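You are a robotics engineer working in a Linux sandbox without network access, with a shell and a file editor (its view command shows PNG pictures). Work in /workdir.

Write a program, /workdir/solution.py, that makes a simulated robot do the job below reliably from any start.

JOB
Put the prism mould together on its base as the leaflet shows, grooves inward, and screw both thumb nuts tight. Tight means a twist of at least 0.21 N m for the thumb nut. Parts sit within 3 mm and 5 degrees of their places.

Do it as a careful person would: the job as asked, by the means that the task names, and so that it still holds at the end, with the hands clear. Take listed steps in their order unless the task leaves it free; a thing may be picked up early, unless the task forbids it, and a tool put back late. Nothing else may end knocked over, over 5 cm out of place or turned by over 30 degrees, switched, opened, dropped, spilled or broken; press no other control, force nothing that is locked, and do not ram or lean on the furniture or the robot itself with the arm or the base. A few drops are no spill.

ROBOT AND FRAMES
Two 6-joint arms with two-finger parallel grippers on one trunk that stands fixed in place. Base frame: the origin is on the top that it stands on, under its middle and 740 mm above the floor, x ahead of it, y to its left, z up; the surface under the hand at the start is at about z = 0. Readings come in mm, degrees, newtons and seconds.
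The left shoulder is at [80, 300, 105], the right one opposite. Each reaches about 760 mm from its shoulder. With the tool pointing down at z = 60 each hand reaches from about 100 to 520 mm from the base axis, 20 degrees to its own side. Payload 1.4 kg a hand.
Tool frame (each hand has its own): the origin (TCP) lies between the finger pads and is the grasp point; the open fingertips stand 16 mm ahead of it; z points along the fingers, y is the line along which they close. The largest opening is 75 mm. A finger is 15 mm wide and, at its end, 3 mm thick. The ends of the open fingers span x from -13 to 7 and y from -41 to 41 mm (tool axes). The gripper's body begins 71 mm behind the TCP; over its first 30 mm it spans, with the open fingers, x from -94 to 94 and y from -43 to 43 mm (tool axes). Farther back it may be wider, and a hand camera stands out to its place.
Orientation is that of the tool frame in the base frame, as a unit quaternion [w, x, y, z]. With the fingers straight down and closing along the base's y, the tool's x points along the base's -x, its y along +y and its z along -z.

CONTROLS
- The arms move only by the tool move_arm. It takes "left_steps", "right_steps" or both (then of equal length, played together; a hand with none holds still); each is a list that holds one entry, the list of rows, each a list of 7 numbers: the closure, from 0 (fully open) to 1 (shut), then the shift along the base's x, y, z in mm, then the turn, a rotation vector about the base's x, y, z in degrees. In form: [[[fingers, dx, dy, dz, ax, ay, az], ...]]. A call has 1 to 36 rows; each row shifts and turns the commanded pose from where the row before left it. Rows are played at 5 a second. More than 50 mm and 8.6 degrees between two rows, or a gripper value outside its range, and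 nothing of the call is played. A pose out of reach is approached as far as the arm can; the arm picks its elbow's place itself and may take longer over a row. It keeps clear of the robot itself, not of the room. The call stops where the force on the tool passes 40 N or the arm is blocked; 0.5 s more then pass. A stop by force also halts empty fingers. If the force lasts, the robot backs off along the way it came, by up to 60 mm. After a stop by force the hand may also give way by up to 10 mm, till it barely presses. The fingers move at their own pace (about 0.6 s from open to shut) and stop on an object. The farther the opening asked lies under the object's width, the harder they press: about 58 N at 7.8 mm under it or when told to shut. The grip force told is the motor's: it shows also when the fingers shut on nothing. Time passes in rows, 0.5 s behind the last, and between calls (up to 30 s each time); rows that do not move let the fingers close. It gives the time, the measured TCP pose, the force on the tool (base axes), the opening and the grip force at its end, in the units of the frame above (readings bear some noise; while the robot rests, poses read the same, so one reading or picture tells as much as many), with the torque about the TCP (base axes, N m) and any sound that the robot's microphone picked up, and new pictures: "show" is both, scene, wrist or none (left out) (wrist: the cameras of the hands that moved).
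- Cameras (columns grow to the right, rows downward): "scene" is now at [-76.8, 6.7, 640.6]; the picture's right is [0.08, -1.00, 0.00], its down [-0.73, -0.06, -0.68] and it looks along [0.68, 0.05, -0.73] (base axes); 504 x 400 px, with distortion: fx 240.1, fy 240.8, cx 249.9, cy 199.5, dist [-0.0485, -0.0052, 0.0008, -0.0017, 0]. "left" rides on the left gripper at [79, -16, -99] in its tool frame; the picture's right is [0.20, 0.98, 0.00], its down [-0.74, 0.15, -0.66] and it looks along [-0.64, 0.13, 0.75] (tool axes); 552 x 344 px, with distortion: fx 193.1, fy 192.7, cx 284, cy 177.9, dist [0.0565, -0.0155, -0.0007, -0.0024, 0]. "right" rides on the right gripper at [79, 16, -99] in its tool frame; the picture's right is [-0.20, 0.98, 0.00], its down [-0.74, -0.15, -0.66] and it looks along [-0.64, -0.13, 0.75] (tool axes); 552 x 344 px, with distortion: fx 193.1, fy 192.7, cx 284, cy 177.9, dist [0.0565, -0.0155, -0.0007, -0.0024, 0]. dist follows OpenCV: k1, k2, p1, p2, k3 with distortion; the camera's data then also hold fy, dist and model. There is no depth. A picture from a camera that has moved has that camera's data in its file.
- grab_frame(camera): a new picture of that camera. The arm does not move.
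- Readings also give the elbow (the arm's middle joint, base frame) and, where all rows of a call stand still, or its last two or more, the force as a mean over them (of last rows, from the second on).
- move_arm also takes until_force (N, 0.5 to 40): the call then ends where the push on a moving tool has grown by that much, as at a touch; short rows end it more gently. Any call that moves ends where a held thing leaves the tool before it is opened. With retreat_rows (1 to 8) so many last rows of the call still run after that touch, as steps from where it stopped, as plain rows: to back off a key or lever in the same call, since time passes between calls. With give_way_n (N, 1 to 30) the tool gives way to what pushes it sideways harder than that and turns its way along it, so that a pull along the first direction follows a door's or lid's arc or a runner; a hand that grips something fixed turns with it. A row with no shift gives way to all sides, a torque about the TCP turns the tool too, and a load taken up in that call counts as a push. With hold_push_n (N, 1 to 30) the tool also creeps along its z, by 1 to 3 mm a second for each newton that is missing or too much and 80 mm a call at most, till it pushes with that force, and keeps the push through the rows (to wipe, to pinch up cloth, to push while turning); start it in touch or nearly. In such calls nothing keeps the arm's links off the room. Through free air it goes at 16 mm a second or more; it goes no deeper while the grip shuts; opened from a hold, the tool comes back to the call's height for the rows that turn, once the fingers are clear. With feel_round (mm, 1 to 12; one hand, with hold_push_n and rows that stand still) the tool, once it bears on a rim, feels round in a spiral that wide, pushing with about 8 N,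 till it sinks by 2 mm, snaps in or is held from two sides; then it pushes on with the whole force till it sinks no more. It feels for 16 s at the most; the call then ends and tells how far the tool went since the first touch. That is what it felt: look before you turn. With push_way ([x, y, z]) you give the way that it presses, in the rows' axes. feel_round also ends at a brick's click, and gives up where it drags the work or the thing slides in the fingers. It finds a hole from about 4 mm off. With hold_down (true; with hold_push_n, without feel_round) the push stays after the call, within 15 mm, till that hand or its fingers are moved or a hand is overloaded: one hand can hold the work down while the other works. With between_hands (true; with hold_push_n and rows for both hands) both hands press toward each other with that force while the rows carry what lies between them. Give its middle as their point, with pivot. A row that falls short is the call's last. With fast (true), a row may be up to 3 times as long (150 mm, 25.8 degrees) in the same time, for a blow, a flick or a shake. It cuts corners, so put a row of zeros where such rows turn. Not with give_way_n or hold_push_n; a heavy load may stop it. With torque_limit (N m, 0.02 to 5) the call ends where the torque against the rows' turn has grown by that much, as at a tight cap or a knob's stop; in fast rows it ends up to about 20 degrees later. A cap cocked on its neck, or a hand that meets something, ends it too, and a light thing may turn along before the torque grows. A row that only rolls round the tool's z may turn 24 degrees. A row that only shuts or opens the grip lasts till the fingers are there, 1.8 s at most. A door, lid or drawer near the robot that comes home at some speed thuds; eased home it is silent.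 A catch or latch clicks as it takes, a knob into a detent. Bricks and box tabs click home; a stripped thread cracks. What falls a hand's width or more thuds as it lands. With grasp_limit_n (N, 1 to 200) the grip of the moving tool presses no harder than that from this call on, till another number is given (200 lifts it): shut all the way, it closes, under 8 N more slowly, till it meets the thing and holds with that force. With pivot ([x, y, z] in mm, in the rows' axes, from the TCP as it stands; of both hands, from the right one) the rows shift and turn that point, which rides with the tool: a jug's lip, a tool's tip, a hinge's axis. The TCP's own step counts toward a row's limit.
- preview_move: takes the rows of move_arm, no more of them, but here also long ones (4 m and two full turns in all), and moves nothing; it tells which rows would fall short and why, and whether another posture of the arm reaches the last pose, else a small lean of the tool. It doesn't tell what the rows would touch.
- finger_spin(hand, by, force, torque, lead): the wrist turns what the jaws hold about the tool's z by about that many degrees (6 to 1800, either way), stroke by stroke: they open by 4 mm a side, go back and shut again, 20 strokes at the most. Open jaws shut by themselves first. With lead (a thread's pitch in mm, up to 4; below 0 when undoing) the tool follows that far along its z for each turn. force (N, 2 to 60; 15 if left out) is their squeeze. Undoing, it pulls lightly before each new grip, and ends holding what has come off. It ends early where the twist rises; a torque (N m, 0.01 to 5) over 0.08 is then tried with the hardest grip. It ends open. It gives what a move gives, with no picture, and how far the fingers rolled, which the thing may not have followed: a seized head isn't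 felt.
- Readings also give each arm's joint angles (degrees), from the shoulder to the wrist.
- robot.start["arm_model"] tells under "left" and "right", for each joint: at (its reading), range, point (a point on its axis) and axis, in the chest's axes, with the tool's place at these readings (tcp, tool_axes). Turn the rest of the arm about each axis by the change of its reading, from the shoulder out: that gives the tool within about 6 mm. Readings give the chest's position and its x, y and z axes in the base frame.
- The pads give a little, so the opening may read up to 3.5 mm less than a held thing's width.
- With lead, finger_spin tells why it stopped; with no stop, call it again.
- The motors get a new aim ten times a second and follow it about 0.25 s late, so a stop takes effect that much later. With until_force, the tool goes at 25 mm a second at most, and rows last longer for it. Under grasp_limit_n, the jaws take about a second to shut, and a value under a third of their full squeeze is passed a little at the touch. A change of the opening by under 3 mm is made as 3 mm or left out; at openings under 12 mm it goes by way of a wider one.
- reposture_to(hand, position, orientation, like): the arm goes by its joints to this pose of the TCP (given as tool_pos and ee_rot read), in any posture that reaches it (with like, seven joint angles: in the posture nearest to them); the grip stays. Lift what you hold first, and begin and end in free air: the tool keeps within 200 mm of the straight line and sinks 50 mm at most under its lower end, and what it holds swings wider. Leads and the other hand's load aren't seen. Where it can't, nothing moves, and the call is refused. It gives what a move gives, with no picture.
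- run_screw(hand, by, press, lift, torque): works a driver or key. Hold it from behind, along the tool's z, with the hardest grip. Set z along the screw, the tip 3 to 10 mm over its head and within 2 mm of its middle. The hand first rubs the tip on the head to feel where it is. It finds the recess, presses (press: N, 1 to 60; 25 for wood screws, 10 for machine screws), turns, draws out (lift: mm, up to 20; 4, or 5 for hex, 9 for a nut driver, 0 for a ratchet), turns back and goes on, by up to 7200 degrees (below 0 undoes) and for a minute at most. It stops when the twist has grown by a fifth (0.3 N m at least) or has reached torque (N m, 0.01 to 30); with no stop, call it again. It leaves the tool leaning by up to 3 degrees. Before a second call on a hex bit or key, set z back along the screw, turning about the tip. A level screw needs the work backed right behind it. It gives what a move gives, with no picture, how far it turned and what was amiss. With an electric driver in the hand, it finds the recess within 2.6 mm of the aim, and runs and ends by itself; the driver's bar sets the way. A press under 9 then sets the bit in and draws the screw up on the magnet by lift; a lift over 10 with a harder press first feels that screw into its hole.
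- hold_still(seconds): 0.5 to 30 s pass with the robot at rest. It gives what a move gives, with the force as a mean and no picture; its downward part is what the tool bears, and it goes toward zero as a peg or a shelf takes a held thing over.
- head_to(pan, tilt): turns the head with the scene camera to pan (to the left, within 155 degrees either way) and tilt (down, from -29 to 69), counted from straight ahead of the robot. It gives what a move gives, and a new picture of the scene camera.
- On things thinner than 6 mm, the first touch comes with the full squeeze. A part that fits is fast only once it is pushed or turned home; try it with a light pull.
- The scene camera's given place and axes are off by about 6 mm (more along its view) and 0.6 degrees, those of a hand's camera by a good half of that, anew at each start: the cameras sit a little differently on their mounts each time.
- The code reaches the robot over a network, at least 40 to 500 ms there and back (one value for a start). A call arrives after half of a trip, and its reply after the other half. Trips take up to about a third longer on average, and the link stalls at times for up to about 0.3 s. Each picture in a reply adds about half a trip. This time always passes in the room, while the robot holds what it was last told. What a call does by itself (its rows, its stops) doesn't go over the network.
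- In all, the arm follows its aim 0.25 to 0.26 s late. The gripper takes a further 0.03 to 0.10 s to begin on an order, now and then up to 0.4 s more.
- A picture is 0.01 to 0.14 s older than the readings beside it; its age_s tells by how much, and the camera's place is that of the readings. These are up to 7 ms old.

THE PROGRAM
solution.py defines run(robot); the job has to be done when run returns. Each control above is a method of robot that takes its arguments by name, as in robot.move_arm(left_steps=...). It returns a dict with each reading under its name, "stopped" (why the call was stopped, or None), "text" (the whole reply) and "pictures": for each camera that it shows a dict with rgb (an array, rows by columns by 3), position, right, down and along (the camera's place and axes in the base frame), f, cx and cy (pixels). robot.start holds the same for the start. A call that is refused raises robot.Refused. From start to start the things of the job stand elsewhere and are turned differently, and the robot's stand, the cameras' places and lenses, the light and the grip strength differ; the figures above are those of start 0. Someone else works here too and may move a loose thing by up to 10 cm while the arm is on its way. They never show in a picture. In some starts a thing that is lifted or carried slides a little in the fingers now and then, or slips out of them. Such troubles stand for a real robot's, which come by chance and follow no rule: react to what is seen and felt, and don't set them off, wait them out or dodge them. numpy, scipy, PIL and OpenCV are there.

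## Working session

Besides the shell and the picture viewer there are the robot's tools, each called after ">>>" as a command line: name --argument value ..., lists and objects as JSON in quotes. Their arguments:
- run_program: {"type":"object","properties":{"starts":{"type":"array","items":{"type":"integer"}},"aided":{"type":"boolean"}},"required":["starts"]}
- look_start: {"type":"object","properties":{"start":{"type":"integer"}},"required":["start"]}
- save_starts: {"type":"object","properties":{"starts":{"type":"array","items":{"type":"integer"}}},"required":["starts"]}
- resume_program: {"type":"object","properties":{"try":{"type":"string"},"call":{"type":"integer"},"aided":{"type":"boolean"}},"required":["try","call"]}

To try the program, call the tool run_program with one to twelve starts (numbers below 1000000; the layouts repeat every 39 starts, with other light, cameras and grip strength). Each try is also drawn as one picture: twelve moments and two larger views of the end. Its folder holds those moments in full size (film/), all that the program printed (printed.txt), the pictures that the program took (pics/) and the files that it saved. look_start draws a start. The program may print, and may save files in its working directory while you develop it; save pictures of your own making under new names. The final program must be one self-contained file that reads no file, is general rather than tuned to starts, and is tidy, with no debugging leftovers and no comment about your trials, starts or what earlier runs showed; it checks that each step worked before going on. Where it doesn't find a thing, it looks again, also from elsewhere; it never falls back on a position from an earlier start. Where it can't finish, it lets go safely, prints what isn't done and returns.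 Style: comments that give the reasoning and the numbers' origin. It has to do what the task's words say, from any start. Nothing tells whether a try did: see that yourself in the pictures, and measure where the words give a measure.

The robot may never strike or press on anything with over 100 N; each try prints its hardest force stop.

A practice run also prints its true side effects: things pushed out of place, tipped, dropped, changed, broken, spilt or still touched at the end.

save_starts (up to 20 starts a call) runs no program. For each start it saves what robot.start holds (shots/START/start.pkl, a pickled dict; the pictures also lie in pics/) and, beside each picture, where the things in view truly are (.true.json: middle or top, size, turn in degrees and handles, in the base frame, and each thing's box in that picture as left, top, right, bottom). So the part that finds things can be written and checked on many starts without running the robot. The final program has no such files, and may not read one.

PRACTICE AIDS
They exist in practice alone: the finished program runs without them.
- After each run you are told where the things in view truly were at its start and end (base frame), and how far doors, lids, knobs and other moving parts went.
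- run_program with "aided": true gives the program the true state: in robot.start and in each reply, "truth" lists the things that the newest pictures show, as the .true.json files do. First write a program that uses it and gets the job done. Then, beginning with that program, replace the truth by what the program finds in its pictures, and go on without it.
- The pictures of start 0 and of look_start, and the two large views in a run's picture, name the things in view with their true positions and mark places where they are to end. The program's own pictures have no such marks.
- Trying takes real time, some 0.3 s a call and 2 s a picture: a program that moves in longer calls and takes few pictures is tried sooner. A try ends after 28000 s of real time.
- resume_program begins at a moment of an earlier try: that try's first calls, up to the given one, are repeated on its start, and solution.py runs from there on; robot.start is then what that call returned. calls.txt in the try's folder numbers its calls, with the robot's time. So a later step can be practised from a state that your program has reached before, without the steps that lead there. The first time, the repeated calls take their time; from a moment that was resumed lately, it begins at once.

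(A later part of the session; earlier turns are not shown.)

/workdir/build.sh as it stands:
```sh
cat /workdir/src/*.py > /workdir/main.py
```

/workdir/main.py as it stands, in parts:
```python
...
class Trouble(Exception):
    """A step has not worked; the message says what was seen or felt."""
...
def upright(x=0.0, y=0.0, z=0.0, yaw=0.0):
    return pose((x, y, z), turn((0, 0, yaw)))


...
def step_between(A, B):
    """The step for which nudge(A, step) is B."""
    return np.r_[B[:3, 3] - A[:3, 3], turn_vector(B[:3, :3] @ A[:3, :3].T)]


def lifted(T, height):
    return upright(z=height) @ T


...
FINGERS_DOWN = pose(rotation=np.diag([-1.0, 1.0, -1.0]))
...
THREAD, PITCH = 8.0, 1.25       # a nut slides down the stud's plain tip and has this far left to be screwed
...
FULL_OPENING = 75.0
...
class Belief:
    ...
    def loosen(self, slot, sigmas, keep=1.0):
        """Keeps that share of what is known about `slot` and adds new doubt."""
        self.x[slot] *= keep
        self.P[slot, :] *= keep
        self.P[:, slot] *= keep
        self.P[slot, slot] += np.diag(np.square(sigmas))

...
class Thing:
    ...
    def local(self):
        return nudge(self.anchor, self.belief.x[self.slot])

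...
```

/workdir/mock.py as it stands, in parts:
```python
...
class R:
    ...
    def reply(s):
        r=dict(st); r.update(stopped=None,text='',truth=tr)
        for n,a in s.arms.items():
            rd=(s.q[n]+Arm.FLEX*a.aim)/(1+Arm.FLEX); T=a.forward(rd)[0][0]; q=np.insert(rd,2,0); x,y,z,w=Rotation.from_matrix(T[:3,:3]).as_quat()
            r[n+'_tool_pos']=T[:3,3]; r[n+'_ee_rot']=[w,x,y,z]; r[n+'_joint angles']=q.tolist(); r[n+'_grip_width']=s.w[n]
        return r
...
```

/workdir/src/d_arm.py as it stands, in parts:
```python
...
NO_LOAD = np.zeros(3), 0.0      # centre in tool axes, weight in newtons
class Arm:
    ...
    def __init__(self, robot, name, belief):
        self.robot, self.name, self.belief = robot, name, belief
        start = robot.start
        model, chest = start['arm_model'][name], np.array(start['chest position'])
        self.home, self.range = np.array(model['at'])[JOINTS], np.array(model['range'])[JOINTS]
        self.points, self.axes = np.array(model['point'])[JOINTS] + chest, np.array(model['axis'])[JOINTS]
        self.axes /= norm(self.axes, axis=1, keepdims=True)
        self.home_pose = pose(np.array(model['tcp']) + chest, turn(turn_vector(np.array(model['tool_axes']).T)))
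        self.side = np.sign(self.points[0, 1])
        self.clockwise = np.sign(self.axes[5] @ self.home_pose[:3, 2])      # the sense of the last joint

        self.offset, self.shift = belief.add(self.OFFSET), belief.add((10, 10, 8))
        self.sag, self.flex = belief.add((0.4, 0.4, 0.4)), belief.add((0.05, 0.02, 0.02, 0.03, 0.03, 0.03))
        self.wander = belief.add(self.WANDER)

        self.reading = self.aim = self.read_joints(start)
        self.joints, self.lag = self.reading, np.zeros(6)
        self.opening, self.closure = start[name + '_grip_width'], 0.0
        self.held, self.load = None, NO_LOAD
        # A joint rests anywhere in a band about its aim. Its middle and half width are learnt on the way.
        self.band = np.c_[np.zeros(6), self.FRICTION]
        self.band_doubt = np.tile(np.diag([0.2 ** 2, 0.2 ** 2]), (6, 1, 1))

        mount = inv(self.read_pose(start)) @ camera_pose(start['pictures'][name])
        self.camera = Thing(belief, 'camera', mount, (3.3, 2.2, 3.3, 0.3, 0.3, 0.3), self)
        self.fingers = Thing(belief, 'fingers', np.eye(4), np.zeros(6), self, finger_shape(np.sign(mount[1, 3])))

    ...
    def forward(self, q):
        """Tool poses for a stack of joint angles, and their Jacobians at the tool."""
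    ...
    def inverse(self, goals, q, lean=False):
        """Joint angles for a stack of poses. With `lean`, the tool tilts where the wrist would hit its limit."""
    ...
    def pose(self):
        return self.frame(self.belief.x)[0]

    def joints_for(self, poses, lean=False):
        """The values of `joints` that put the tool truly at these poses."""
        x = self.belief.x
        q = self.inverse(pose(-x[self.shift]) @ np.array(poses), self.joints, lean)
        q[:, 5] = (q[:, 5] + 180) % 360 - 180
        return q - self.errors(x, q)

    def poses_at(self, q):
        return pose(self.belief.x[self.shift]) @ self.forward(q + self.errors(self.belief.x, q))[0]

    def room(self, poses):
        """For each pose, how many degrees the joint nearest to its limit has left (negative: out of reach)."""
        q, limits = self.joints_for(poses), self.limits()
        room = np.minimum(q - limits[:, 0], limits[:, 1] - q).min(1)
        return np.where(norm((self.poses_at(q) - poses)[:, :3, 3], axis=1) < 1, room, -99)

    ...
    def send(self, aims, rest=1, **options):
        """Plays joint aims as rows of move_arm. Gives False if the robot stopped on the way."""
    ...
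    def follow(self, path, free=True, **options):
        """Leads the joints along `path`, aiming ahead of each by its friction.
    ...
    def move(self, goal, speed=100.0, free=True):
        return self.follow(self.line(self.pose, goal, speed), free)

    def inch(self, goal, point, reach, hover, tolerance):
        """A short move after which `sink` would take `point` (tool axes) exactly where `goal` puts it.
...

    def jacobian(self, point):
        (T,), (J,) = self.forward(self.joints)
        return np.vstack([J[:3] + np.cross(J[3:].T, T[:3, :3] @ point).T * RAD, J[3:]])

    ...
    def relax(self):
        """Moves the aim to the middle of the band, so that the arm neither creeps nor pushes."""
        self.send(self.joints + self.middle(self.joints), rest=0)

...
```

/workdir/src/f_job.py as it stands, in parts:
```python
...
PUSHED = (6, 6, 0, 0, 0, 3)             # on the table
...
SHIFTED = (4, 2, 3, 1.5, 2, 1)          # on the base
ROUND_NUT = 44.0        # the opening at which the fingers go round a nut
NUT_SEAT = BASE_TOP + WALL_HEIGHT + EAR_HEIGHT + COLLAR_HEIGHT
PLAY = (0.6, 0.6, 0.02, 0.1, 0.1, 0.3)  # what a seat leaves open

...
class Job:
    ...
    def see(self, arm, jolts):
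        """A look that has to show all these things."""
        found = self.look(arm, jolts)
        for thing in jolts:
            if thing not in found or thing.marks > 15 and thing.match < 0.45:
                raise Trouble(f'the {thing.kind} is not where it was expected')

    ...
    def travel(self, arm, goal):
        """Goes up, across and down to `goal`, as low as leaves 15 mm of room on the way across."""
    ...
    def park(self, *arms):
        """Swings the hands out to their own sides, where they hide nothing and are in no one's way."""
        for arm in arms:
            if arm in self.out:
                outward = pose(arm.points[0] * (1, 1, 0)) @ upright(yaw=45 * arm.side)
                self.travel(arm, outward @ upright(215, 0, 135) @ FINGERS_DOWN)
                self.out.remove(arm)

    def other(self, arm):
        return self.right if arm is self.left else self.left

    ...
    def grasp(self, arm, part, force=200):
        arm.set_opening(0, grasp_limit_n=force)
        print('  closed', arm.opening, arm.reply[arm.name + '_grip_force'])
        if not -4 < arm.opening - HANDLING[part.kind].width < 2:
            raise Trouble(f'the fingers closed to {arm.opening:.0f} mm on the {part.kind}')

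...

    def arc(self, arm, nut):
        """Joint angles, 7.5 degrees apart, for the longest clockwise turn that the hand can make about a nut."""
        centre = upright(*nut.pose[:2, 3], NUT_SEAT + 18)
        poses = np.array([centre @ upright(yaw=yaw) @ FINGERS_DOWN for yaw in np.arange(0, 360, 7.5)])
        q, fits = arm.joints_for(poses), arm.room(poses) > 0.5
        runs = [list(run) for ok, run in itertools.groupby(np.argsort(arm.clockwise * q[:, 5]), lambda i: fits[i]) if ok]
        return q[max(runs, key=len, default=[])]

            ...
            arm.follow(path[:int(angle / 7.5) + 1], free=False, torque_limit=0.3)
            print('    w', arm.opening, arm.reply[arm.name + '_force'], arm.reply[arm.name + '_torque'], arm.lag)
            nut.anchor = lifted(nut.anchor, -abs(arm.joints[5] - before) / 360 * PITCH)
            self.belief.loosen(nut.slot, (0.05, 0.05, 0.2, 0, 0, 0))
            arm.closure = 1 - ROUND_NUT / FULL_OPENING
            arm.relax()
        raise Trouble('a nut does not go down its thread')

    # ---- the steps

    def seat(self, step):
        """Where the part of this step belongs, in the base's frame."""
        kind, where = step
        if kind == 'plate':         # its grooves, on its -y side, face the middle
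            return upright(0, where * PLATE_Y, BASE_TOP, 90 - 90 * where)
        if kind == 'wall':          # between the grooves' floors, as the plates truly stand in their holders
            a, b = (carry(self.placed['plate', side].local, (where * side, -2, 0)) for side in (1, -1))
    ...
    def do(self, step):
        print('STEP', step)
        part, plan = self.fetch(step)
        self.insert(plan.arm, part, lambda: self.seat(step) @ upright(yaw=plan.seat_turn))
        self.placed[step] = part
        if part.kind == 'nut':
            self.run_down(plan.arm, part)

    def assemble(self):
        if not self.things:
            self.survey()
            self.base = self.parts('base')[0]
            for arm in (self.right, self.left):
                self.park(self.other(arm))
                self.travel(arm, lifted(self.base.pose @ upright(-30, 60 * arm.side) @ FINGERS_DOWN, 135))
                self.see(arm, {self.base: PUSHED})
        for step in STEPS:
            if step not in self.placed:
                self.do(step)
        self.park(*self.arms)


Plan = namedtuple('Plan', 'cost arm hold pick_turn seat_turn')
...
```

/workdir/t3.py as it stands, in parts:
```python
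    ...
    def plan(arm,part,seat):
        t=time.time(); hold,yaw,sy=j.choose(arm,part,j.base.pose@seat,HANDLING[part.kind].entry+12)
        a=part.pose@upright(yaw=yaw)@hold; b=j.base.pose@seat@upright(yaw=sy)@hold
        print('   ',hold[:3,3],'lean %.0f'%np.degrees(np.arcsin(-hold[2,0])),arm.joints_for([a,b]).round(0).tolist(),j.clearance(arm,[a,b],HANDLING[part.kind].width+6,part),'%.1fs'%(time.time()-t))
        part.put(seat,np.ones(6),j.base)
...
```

```bash
cd /workdir; python - <<'E'
p='src/f_job.py'; s=open(p).read()
a=s.index("    def arc(self"); b=s.index("    # ---- the steps")
s=s[:a]+'''    def arc(self, arm, nut, step=7.5):
        """Joint angles, `step` degrees apart, for the longest clockwise turn that the hand can make about a nut."""
        centre = upright(*nut.pose[:2, 3], NUT_SEAT + 18)
        poses = np.array([centre @ upright(yaw=yaw) @ FINGERS_DOWN for yaw in np.arange(0, 360, step)])
        q, fits = arm.joints_for(poses), arm.room(poses) > 0.5
        order = np.argsort(arm.clockwise * q[:, 5])
        runs = [list(run) for ok, run in itertools.groupby(order, lambda i: fits[i]) if ok]
        path = q[max(runs, key=len, default=[])]
        if len(path) * step < 45:
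            raise Trouble('a nut is out of reach')
        return path

    def reach_round(self, arm, nut):
        """Puts the open fingers round a nut on its stud."""
        arm.closure = 1 - ROUND_NUT / FULL_OPENING
        self.park(self.other(arm))
        self.travel(arm, lifted(arm.poses_at(self.arc(arm, nut)[:1])[0], 35))
        self.see(arm, {self.base: PUSHED, nut: SCREWED})
        arm.move(arm.poses_at(self.arc(arm, nut)[:1])[0], speed=40)

    def wind_back(self, arm, nut):
        """Takes the open fingers round the nut to where a stroke begins, and centres them."""
        path = self.arc(arm, nut)
        arm.follow([*path[arm.clockwise * (path[:, 5] - arm.joints[5]) < 0][::-1], path[0]])
        self.see(arm, {self.base: PUSHED, nut: SCREWED})
        for _ in range(3):
            if not arm.inch(arm.poses_at(self.arc(arm, nut)[:1])[0], np.zeros(3), 0, hover=0, tolerance=1.5):
                break
        print('  stroke', len(path), 'nut', nut.local[2, 3], 'off', step_between(arm.pose, nut.pose)[:3])

    def end_stroke(self, arm, nut, start):
        """Lets go of the nut, which has followed the last joint since that stood at `start`; gives the angle."""
        angle = arm.clockwise * (arm.joints[5] - start)
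        nut.anchor = lifted(nut.anchor, -angle / 360 * PITCH)
        self.belief.loosen(nut.slot, (0.05, 0.05, 0.2, 0, 0, 0))
        arm.closure = 1 - ROUND_NUT / FULL_OPENING
        arm.relax()
        return angle

    def run_down(self, arm, nut):
        """Screws a nut down to just above its collar.

        Tightened alone, it would tip the hopper about the end plate and lift the other ear off.
        """
        self.reach_round(arm, nut)
        idle = []
        for _ in range(40):
            self.wind_back(arm, nut)
            left = nut.local[2, 3] - NUT_SEAT - 0.8
            if left < 0.2:
                arm.idle_twist = np.median(idle or [arm.idle_twist])
                return
            if len(idle) > 6 and left > THREAD - 2:
                break
            self.grasp(arm, nut, 20)
            start = arm.joints[5]
            if arm.follow(self.arc(arm, nut)[:int(left / PITCH * 360 / 7.5) + 1], free=False, torque_limit=0.3):
                idle.append(arm.twist())
            print('    w', arm.opening, arm.reply[arm.name + '_force'], arm.reply[arm.name + '_torque'], arm.lag)
            self.end_stroke(arm, nut, start)
        raise Trouble('a nut does not go down its thread')

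    def tighten(self, arm, nut):
        """Turns a nut till it resists, then on in small steps till it takes the twist; gives the angle."""
        turned = 0
        for _ in range(8):
            self.wind_back(arm, nut)
            self.grasp(arm, nut)
            start, twist = arm.joints[5], 0
            # The stop comes a quarter of a second late, so this is slow; 15 degrees are kept for the steps.
            arm.follow(self.arc(arm, nut, 2.5)[:-6], free=False, torque_limit=0.3)
            for k in range(9):
                arm.roll(1.5)       # the soft wrist makes 0.15 N m of that
                twist = arm.twist() - arm.idle_twist
                print('    twist', twist, arm.lag, arm.joints[5])
                if twist > TWIST or k >= 3 and twist < 0.08:
                    break
            turned += self.end_stroke(arm, nut, start)
            if twist > TWIST:
                arm.move(lifted(arm.pose, 35), speed=50)
                if abs(nut.local[2, 3] - NUT_SEAT) > 2.5:
                    raise Trouble('a nut has jammed before reaching its collar')
                return turned
        raise Trouble('a nut does not get tight')

'''+s[b:]
s=s.replace("ROUND_NUT = 44.0 ","TWIST = 0.33            # N m above what is read while the nut runs free: the 0.21 asked, and room for error\nROUND_NUT = 44.0 ")
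s=s.replace("PLAY = (0.6,","SCREWED = (0, 0, 3, 0, 0, 0)            # on a stud\nPLAY = (0.6,")
s=s.replace("""        self.park(*self.arms)

""","""        for arm, side in ((self.left, 1), (self.right, -1), (self.left, 1)):
            if self.out != {arm} or arm.pose[2, 3] > NUT_SEAT + 30:
                self.reach_round(arm, self.placed['nut', side])
            print('TIGHT', side, self.tighten(arm, self.placed['nut', side]))
        self.park(*self.arms)

""")
s=s.replace("""        if part.kind == 'nut':
            self.run_down(plan.arm, part)
""","""        if part.kind == 'nut':
            self.run_down(self.left if step[1] > 0 else self.right, part)
""")
open(p,'w').write(s)
p='src/d_arm.py'; s=open(p).read()
s=s.replace("        self.held, self.load = None, NO_LOAD\n","        self.held, self.load, self.idle_twist = None, NO_LOAD, 0.1\n")
s=s.replace("""    def jacobian(self""",'''    def roll(self, angle):
        """Turns the aim clockwise about the fingers, leaving their push on what they hold as it is."""
        self.send(self.inverse(self.forward(self.aim)[0] @ upright(yaw=angle), self.aim))

    def twist(self):
        """The clockwise torque, in N m, that the hand is read to exert about the vertical."""
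        return self.reply[self.name + '_torque'][2]

    def jacobian(self''')
open(p,'w').write(s)
E
sh build.sh; cat tl.py; python - <<'E'
import cv2,numpy as np,glob
ims=[]
for n in (1,5,11,17,23,30):
    im=cv2.imread('shots/%d/pics/000_scene.png'%n); ims.append(cv2.resize(im[120:380],(900,465),interpolation=cv2.INTER_CUBIC))
cv2.imwrite('v/a.png',np.vstack([np.hstack(ims[i:i+2]) for i in (0,2,4)]))
E
```

```text
import pickle, json, numpy as np, cv2
def load(s):
    return pickle.load(open(f'shots/{s}/start.pkl','rb'))
def truth(s):
    return json.load(open(f'shots/{s}/pics/000_scene.true.json'))['things']
def save(name, rgb, k=1):
    if k!=1: rgb=cv2.resize(rgb,None,fx=k,fy=k,interpolation=cv2.INTER_CUBIC)
    cv2.imwrite(name, rgb[...,::-1])
```

View /workdir/v/a.png

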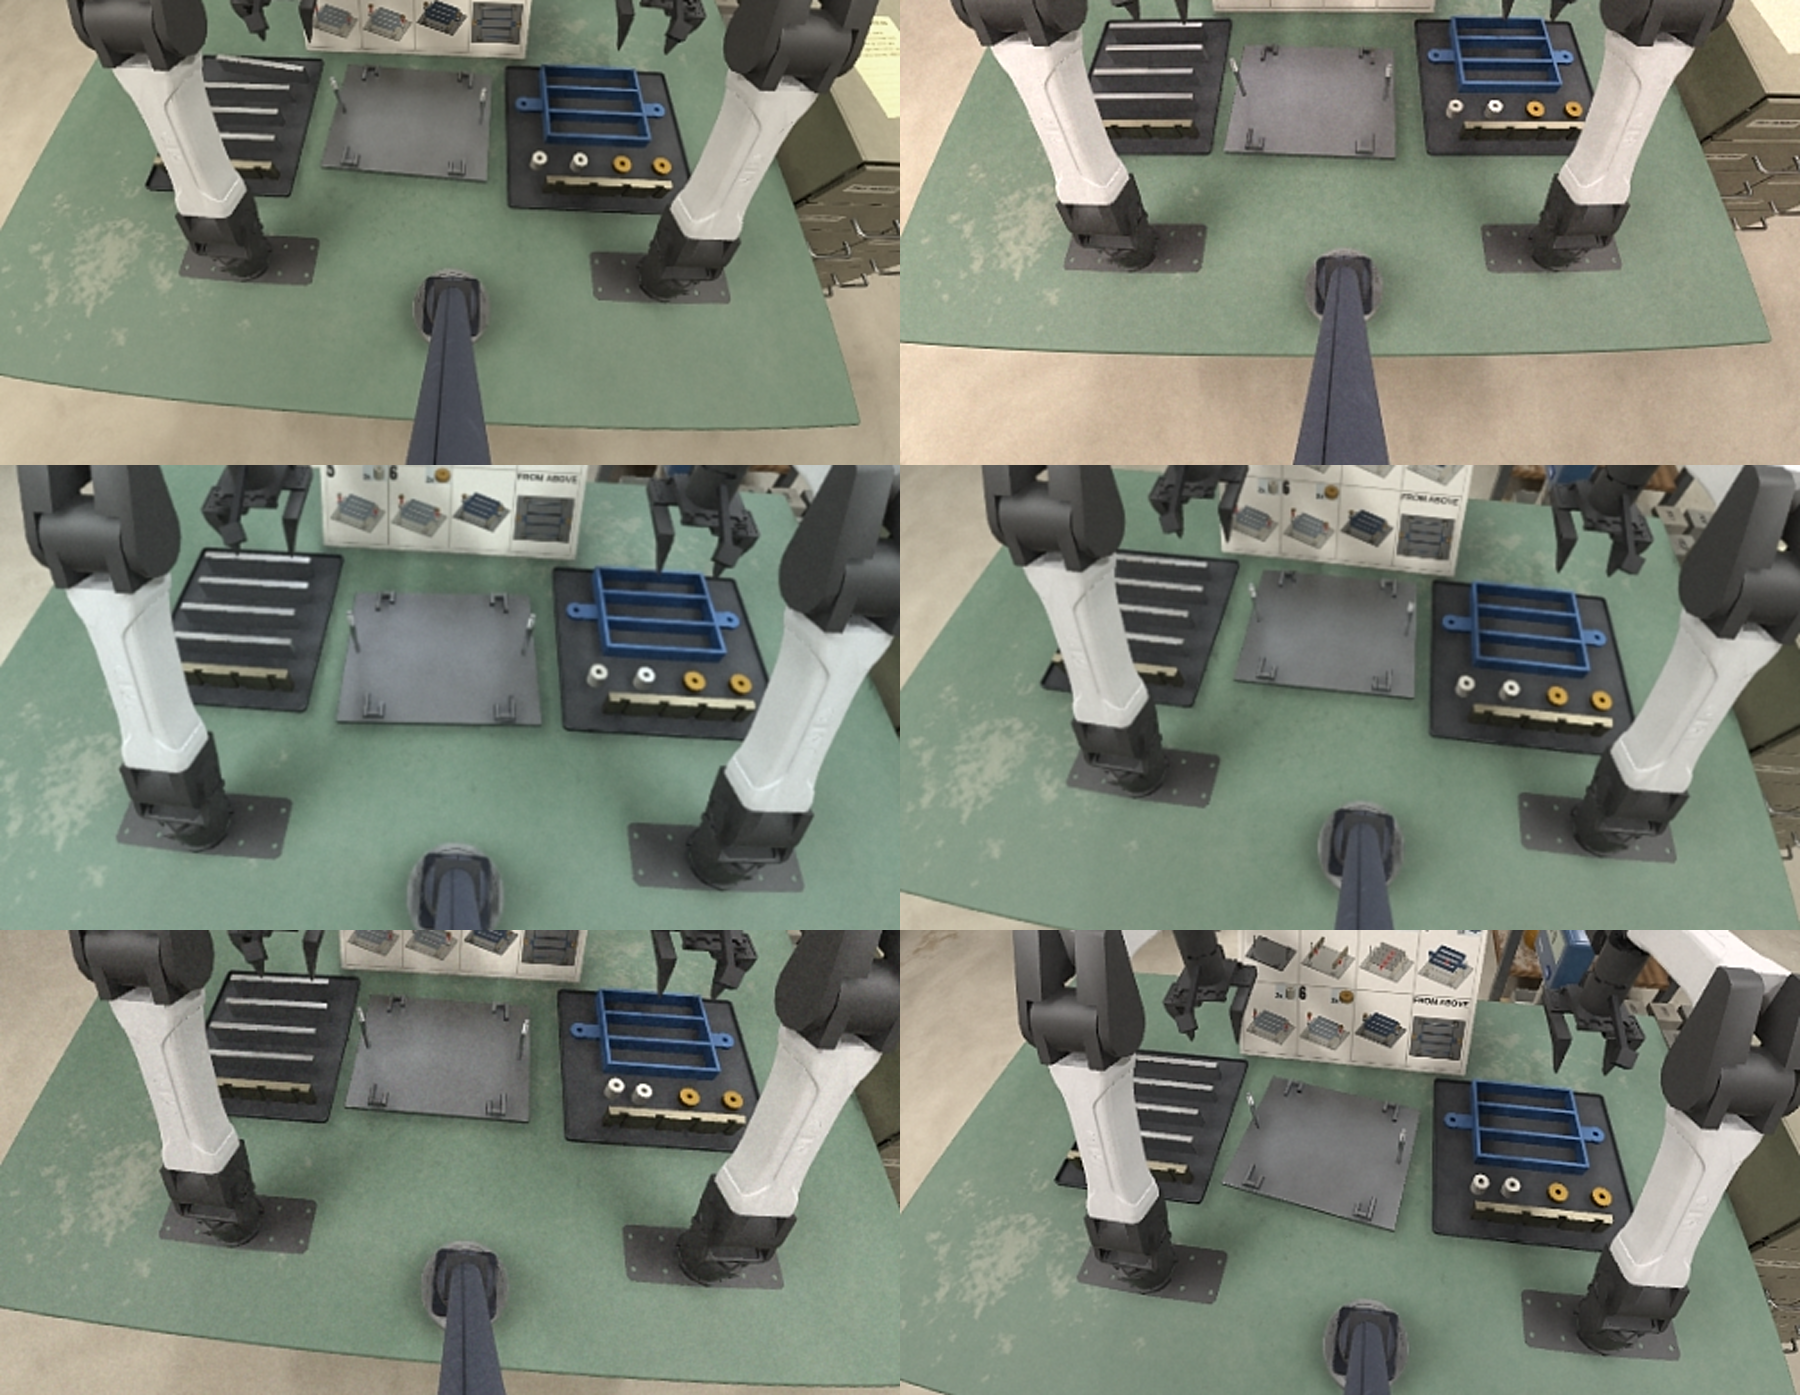

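```bash
cd /workdir && ls && cat src/a_geometry.py src/b_shapes.py
```

```text
__pycache__
build.sh
dev.py
devrun.py
dv.py
ef.py
ev.py
exp.py
kin.py
main.py
mock.py
mods.py
off.py
old
ov.py
pics
runs
sh.py
shots
solution.py
src
start0
t1.py
t10.py
t11.py
t12.py
t2.py
t3.py
t4.py
t5.py
t6.py
t7.py
t8.py
t9.py
tl.py
v
z.py
"""Assembles the prism mould: end plates, walls, hopper, collars, thumb nuts (the leaflet's order).

The parts fit with about 1.5 mm of lead-in, while the arms' readings are off by several
millimetres and degrees. So one Kalman filter holds the errors of both arms and cameras and the
pose of every part, and each picture corrects it by matching the parts' edges. All moves are
planned in that corrected frame. Units are mm and degrees throughout.
"""
import itertools
from collections import namedtuple

import cv2
import numpy as np
from scipy.spatial import ConvexHull
from scipy.spatial.transform import Rotation

RAD = np.pi / 180
inv = np.linalg.inv
norm = np.linalg.norm


class Trouble(Exception):
    """A step has not worked; the message says what was seen or felt."""


# ---------------------------------------------------------------------------- rigid motions

def turn(vector):
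    """Rotation matrix (or a stack of them) of a rotation vector in degrees."""
    return Rotation.from_rotvec(np.array(vector, float), degrees=True).as_matrix()


def turn_vector(matrix):
    return Rotation.from_matrix(matrix).as_rotvec(degrees=True)


def pose(position=(0, 0, 0), rotation=np.eye(3)):
    T = np.eye(4)
    T[:3, :3], T[:3, 3] = rotation, position
    return T


def upright(x=0.0, y=0.0, z=0.0, yaw=0.0):
    return pose((x, y, z), turn((0, 0, yaw)))


def yaw_of(T):
    return np.arctan2(T[1, 0], T[0, 0]) / RAD


def carry(T, points):
    return np.asarray(points) @ T[:3, :3].T + T[:3, 3]


def nudge(T, step):
    """T shifted by step[:3] and turned about its own origin by step[3:], in its parent's axes."""
    return pose(T[:3, 3] + step[:3], turn(step[3:]) @ T[:3, :3])


def step_between(A, B):
    """The step for which nudge(A, step) is B."""
    return np.r_[B[:3, 3] - A[:3, 3], turn_vector(B[:3, :3] @ A[:3, :3].T)]


def lifted(T, height):
    return upright(z=height) @ T


def twist_map(origin, axes=np.eye(3)):
    """Maps a small step about `origin`, in `axes`, to the same motion about the world's origin."""
    return np.block([[axes, np.cross(origin, axes.T).T * RAD], [np.zeros((3, 3)), axes]])


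def corners(xs, ys, zs):
    return np.array(list(itertools.product(xs, ys, zs)), float)


FINGERS_DOWN = pose(rotation=np.diag([-1.0, 1.0, -1.0]))


# ---------------------------------------------------------------------------- the parts' shapes
# Sizes were measured by fitting these edges to hand-camera pictures. Each part's origin is the
# middle of its underside.

BASE_TOP = 10.0         # thickness of the base plate
FENCE_TOP = 20.0        # top of the holders that take the end plates
WALL_HEIGHT = 40.0      # of walls and end plates alike
STUD_Y, STUD_TOP = 118.0, 102.0
PLATE_Y = 86.0          # middle of the holders' slots
GROOVES = (-75.0, -25.0, 25.0, 75.0)
HOPPER_HEIGHT, EAR_HEIGHT = 28.0, 8.0
COLLAR_HEIGHT, NUT_HEIGHT = 24.0, 16.0
THREAD, PITCH = 8.0, 1.25       # a nut slides down the stud's plain tip and has this far left to be screwed
TRAY_FLOOR = 4.0

# How a picture changes across an edge, going into the part: (brighter, greener, bluer).
ANY, BRIGHTER, DARKER = (0, 0, 0), (1, 0, 0), (-1, 0, 0)
LESS_GREEN, BLUER = (0, -1, 0), (0, 0, 1)
UP, NONE = (0, 0, 1), (0, 0, 0)


class Shape:
    """A part as points along its visible edges, and as boxes that hide what lies behind them."""
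    SPACING = 2.0

    def __init__(self, slack):
        self._rows, self.boxes = [], []
        self.slack = slack      # how far its edges may seem off, as their chamfers catch the light

    def line(self, a, b, change=ANY, inward=NONE, face=NONE, radius=0.0):
        """An edge seen only from the side of `face`; with a radius, a cylinder's outline."""
        a, b = np.array(a, float), np.array(b, float)
        n = max(1, int(round(norm(b - a) / self.SPACING)))
        edge = self._rows[-1][-1] + 1 if self._rows else 0
        for u in (np.arange(n) + 0.5) / n:
            self._rows.append([*(a + u * (b - a)), *((b - a) / n), *inward, *face, *change, radius, edge])

    def rim(self, points, z, change, skip=()):
        """The edges of a level face that lies to the left of the closed chain `points`."""
        points = np.c_[points, np.full(len(points), z)]
        for i, (a, b) in enumerate(zip(points, np.roll(points, -1, 0))):
            if i not in skip:
                self.line(a, b, change, np.cross(UP, b - a) / norm(b - a), UP)

    def rectangle(self, xs, ys, z, change, hole=False, skip=()):
        (x0, x1), (y0, y1) = sorted(xs), sorted(ys)
        self.rim([(x0, y0), (x1, y0), (x1, y1), (x0, y1)][::-1 if hole else 1], z, change, skip)

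    def circle(self, y, z, radius, change, hole=False, sides=12, skip=()):
        angles = np.arange(sides) * 2 * np.pi / sides * (-1 if hole else 1)
        radius *= 2 / (1 + np.cos(np.pi / sides))       # the chords straddle the circle
        self.rim(np.c_[radius * np.cos(angles), y + radius * np.sin(angles)], z, change, skip)

    def foot(self, x, y, z=0.0):
        """The lower edges of a block with half sizes x and y."""
        for s in (1, -1):
            self.line((-x, s * y, z), (x, s * y, z), face=(0, s, 0))
            self.line((s * x, -y, z), (s * x, y, z), face=(s, 0, 0))

    def cylinder(self, y, z0, z1, radius):
        for r in (radius, -radius):
            self.line((0, y, z0), (0, y, z1), radius=r)

    def solid(self, xs, ys, zs):
        self.boxes.append(np.sort(np.array([xs, ys, zs], float).T, 0))

    def finish(self):
        rows = np.array(self._rows)
        self.point, self.along, self.inward, self.face, self.change = np.split(rows[:, :15], 5, 1)
        self.radius, self.edge = rows[:, 15], rows[:, 16].astype(int)
        self.boxes = np.array(self.boxes).reshape(-1, 2, 3)
        return self


def base_shape():
    s = Shape(0.2)
    s.rectangle((-107.1, 107.1), (-134.3, 134.3), BASE_TOP, LESS_GREEN)
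    s.solid((-107.5, 107.5), (-135, 135), (0, BASE_TOP))
    for v in (1, -1):
        s.cylinder(v * STUD_Y, 12, 74, 4.0)
        s.cylinder(v * STUD_Y, 84, 100.5, 3.85)
        s.circle(v * STUD_Y, 102.4, 3.0, ANY, sides=8)
        s.solid((-2.8, 2.8), (v * STUD_Y - 2.8, v * STUD_Y + 2.8), (BASE_TOP, STUD_TOP))
        for u in (1, -1):       # a holder: inner fence, outer fence, end stop
            s.rectangle((u * 83.6, u * 103.2), (v * 73.55, v * 78.15), FENCE_TOP, BRIGHTER)
            s.rectangle((u * 70.1, u * 103.2), (v * 94.0, v * 98.5), FENCE_TOP, BRIGHTER)
            s.rectangle((u * 96.9, u * 101.6), (v * 79.5, v * 93), FENCE_TOP, BRIGHTER, skip=(0, 2))
            for x, ys in ((84, (73, 79)), (70.5, (93, 99.5)), (96, (79, 93))):
                s.solid((u * x, u * 103.5), (v * ys[0], v * ys[1]), (BASE_TOP, FENCE_TOP))
    return s.finish()


def plate_shape():
    """The grooves are on the -y side, 11 wide and 4 deep, and flare out at the top."""
    s = Shape(0.15)
    top = [(94.8, 6), (-94.8, 6), (-94.8, -6)]
    for x in GROOVES:
        top += [(x - 6.8, -6), (x - 6.8, -1.75), (x + 6.8, -1.75), (x + 6.8, -6)]
    s.rim(top + [(94.8, -6)], WALL_HEIGHT, BRIGHTER)
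    s.solid((-95, 95), (-2, 6), (0, WALL_HEIGHT))
    s.line((-95, 6, 0), (95, 6, 0), face=(0, 1, 0))
    lands = np.r_[-95, np.add.outer(GROOVES, (-5.4, 5.4)).ravel(), 95].reshape(-1, 2)
    for x0, x1 in lands:
        s.solid((x0, x1), (-6, 0), (0, WALL_HEIGHT - 2.5))
        s.line((x0, -6, 0), (x1, -6, 0), face=(0, -1, 0))
        for x in (x0, x1):
            s.line((x, -6, 2), (x, -6, 36), face=(0, -1, 0))
    for x in (-95, 95):
        s.line((x, 6, 2), (x, 6, 38), face=(0, 1, 0))
    return s.finish()


def wall_shape():
    s = Shape(0.35)
    s.rectangle((-82.7, 82.7), (-4.25, 4.25), WALL_HEIGHT, BRIGHTER)
    s.foot(83.5, 5)
    for x, y, _ in corners((-83.5, 83.5), (-5, 5), [0]):
        s.line((x, y, 2), (x, y, 38))
    s.solid((-83.5, 83.5), (-5, 5), (0, WALL_HEIGHT))
    return s.finish()


def hopper_shape():
    """A frame of 5 mm walls with two dividers along y, and an ear for each stud."""
    s = Shape(0.12)
    s.rectangle((-75, 75), (-85, 85), HOPPER_HEIGHT, BLUER)
    for xs in ((-70, -27.5), (-22.5, 22.5), (27.5, 70)):
        s.rectangle(xs, (-80, 80), HOPPER_HEIGHT, BLUER, hole=True)
    for v in (1, -1):
        s.solid((v * 70, v * 75), (-85, 85), (0, HOPPER_HEIGHT))
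        s.solid((v * 22.5, v * 27.5), (-85, 85), (0, HOPPER_HEIGHT))
        s.solid((-75, 75), (v * 80, v * 85), (0, HOPPER_HEIGHT))
        s.solid((-13, 13), (v * 85, v * 130), (0, EAR_HEIGHT))
        s.circle(v * STUD_Y, EAR_HEIGHT, 4.65, BLUER, hole=True, sides=10)
        s.circle(v * STUD_Y, EAR_HEIGHT, 14, BLUER, skip=range(7, 11) if v > 0 else range(1, 5))
        s.line((v * 75, -85, 0), (v * 75, 85, 0), BLUER, (0, 0, 1), (v, 0, 0))
        for u in (1, -1):
            s.line((u * 13, v * 86, EAR_HEIGHT), (u * 13, v * 110, EAR_HEIGHT), BLUER, (-u, 0, 0), UP)
            s.line((u * 13, v * 85, 0), (u * 75, v * 85, 0), BLUER, (0, 0, 1), (0, v, 0))
    return s.finish()


def ring_shape(radius, bore, height, hub=0.0):
    """A collar, or a nut, whose wide head stands on a hub that can't be seen from above."""
    s = Shape(0.15)
    s.circle(0, height, radius, BRIGHTER, sides=16)
    s.circle(0, height, bore, BRIGHTER, hole=True, sides=10)
    if not hub:
        s.cylinder(0, 1, height - 1, radius)
    for a in np.arange(16) * 22.5:
        out, side, up = turn((0, 0, a)).T
        s.line(radius * (0.99 * out - 0.2 * side) + hub * up, radius * (0.99 * out + 0.2 * side) + hub * up, face=out)
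    for a in (25 * RAD, 45 * RAD, 65 * RAD):
        x, y = radius * np.cos(a), radius * np.sin(a)
        s.solid((-x, x), (-y, y), (hub, height))
    return s.finish()


SHAPES = {'base': base_shape(), 'plate': plate_shape(), 'wall': wall_shape(), 'hopper': hopper_shape(),
          'collar': ring_shape(11.0, 4.55, COLLAR_HEIGHT), 'nut': ring_shape(13.8, 4.2, NUT_HEIGHT, 5.15)}

# A finger is a wedge. In tool axes, with y counted outward from its pad: the chain of its outer
# front edge from the tip back, and the edge of the pad that lies away from the camera.
FINGER_FRONT = np.array([(6.35, 3.03, 13.42), (6.63, 7.5, -12.37), (6.8, 24.98, -54.55), (6.35, 25.22, -61.87)])
FINGER_BACK = np.array([(-8.18, -0.34, 11.34), (-56.4, 2.63, -42.4)])
FINGER_TIP = np.array([8.17, -0.31, 14.53])
FULL_OPENING = 75.0


def finger_shape(camera_side):
    """The outline of the fully open fingers; it shows the filter where the camera sits."""
    s = Shape(0.0)
    for v in (1, -1):
        tip, *front, back0, back1 = (np.vstack([FINGER_TIP, FINGER_FRONT, FINGER_BACK])
                                     + (0, FULL_OPENING / 2, 0)) * (1, v, 1)
        for a, b in list(zip(front, front[1:]))[:3 if v == camera_side else 2]:
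            s.line(a + 0.1 * (b - a), a + 0.87 * (b - a), DARKER, (0, -v, 0))
        s.line(back0 + 0.05 * (back1 - back0), back0 + 0.7 * (back1 - back0), DARKER, (0, v, 0))
        s.line(tip, front[0], DARKER, (0, 0, -1))
    return s.finish()


def gripper_pieces(opening):
    """Convex pieces that enclose the fingers, their carriages and the gripper's body."""
    w = opening / 2
    pieces = [corners((-94, -6), (-45, 45), (-70, -95)), corners((-70, 7), (-w - 26, w + 26), (-61, -72))]
    for v in (1, -1):
        tip, knee, shoulder, root = (corners((7, back), (v * w, v * (w + thick)), [z]) for back, thick, z in
                                     ((-8, 3, 16), (-29, 7.5, -12), (-66, 25, -54), (-70, 25, -62)))
        pieces += [np.vstack([tip, knee]), np.vstack([knee, shoulder, root])]
    return pieces
```

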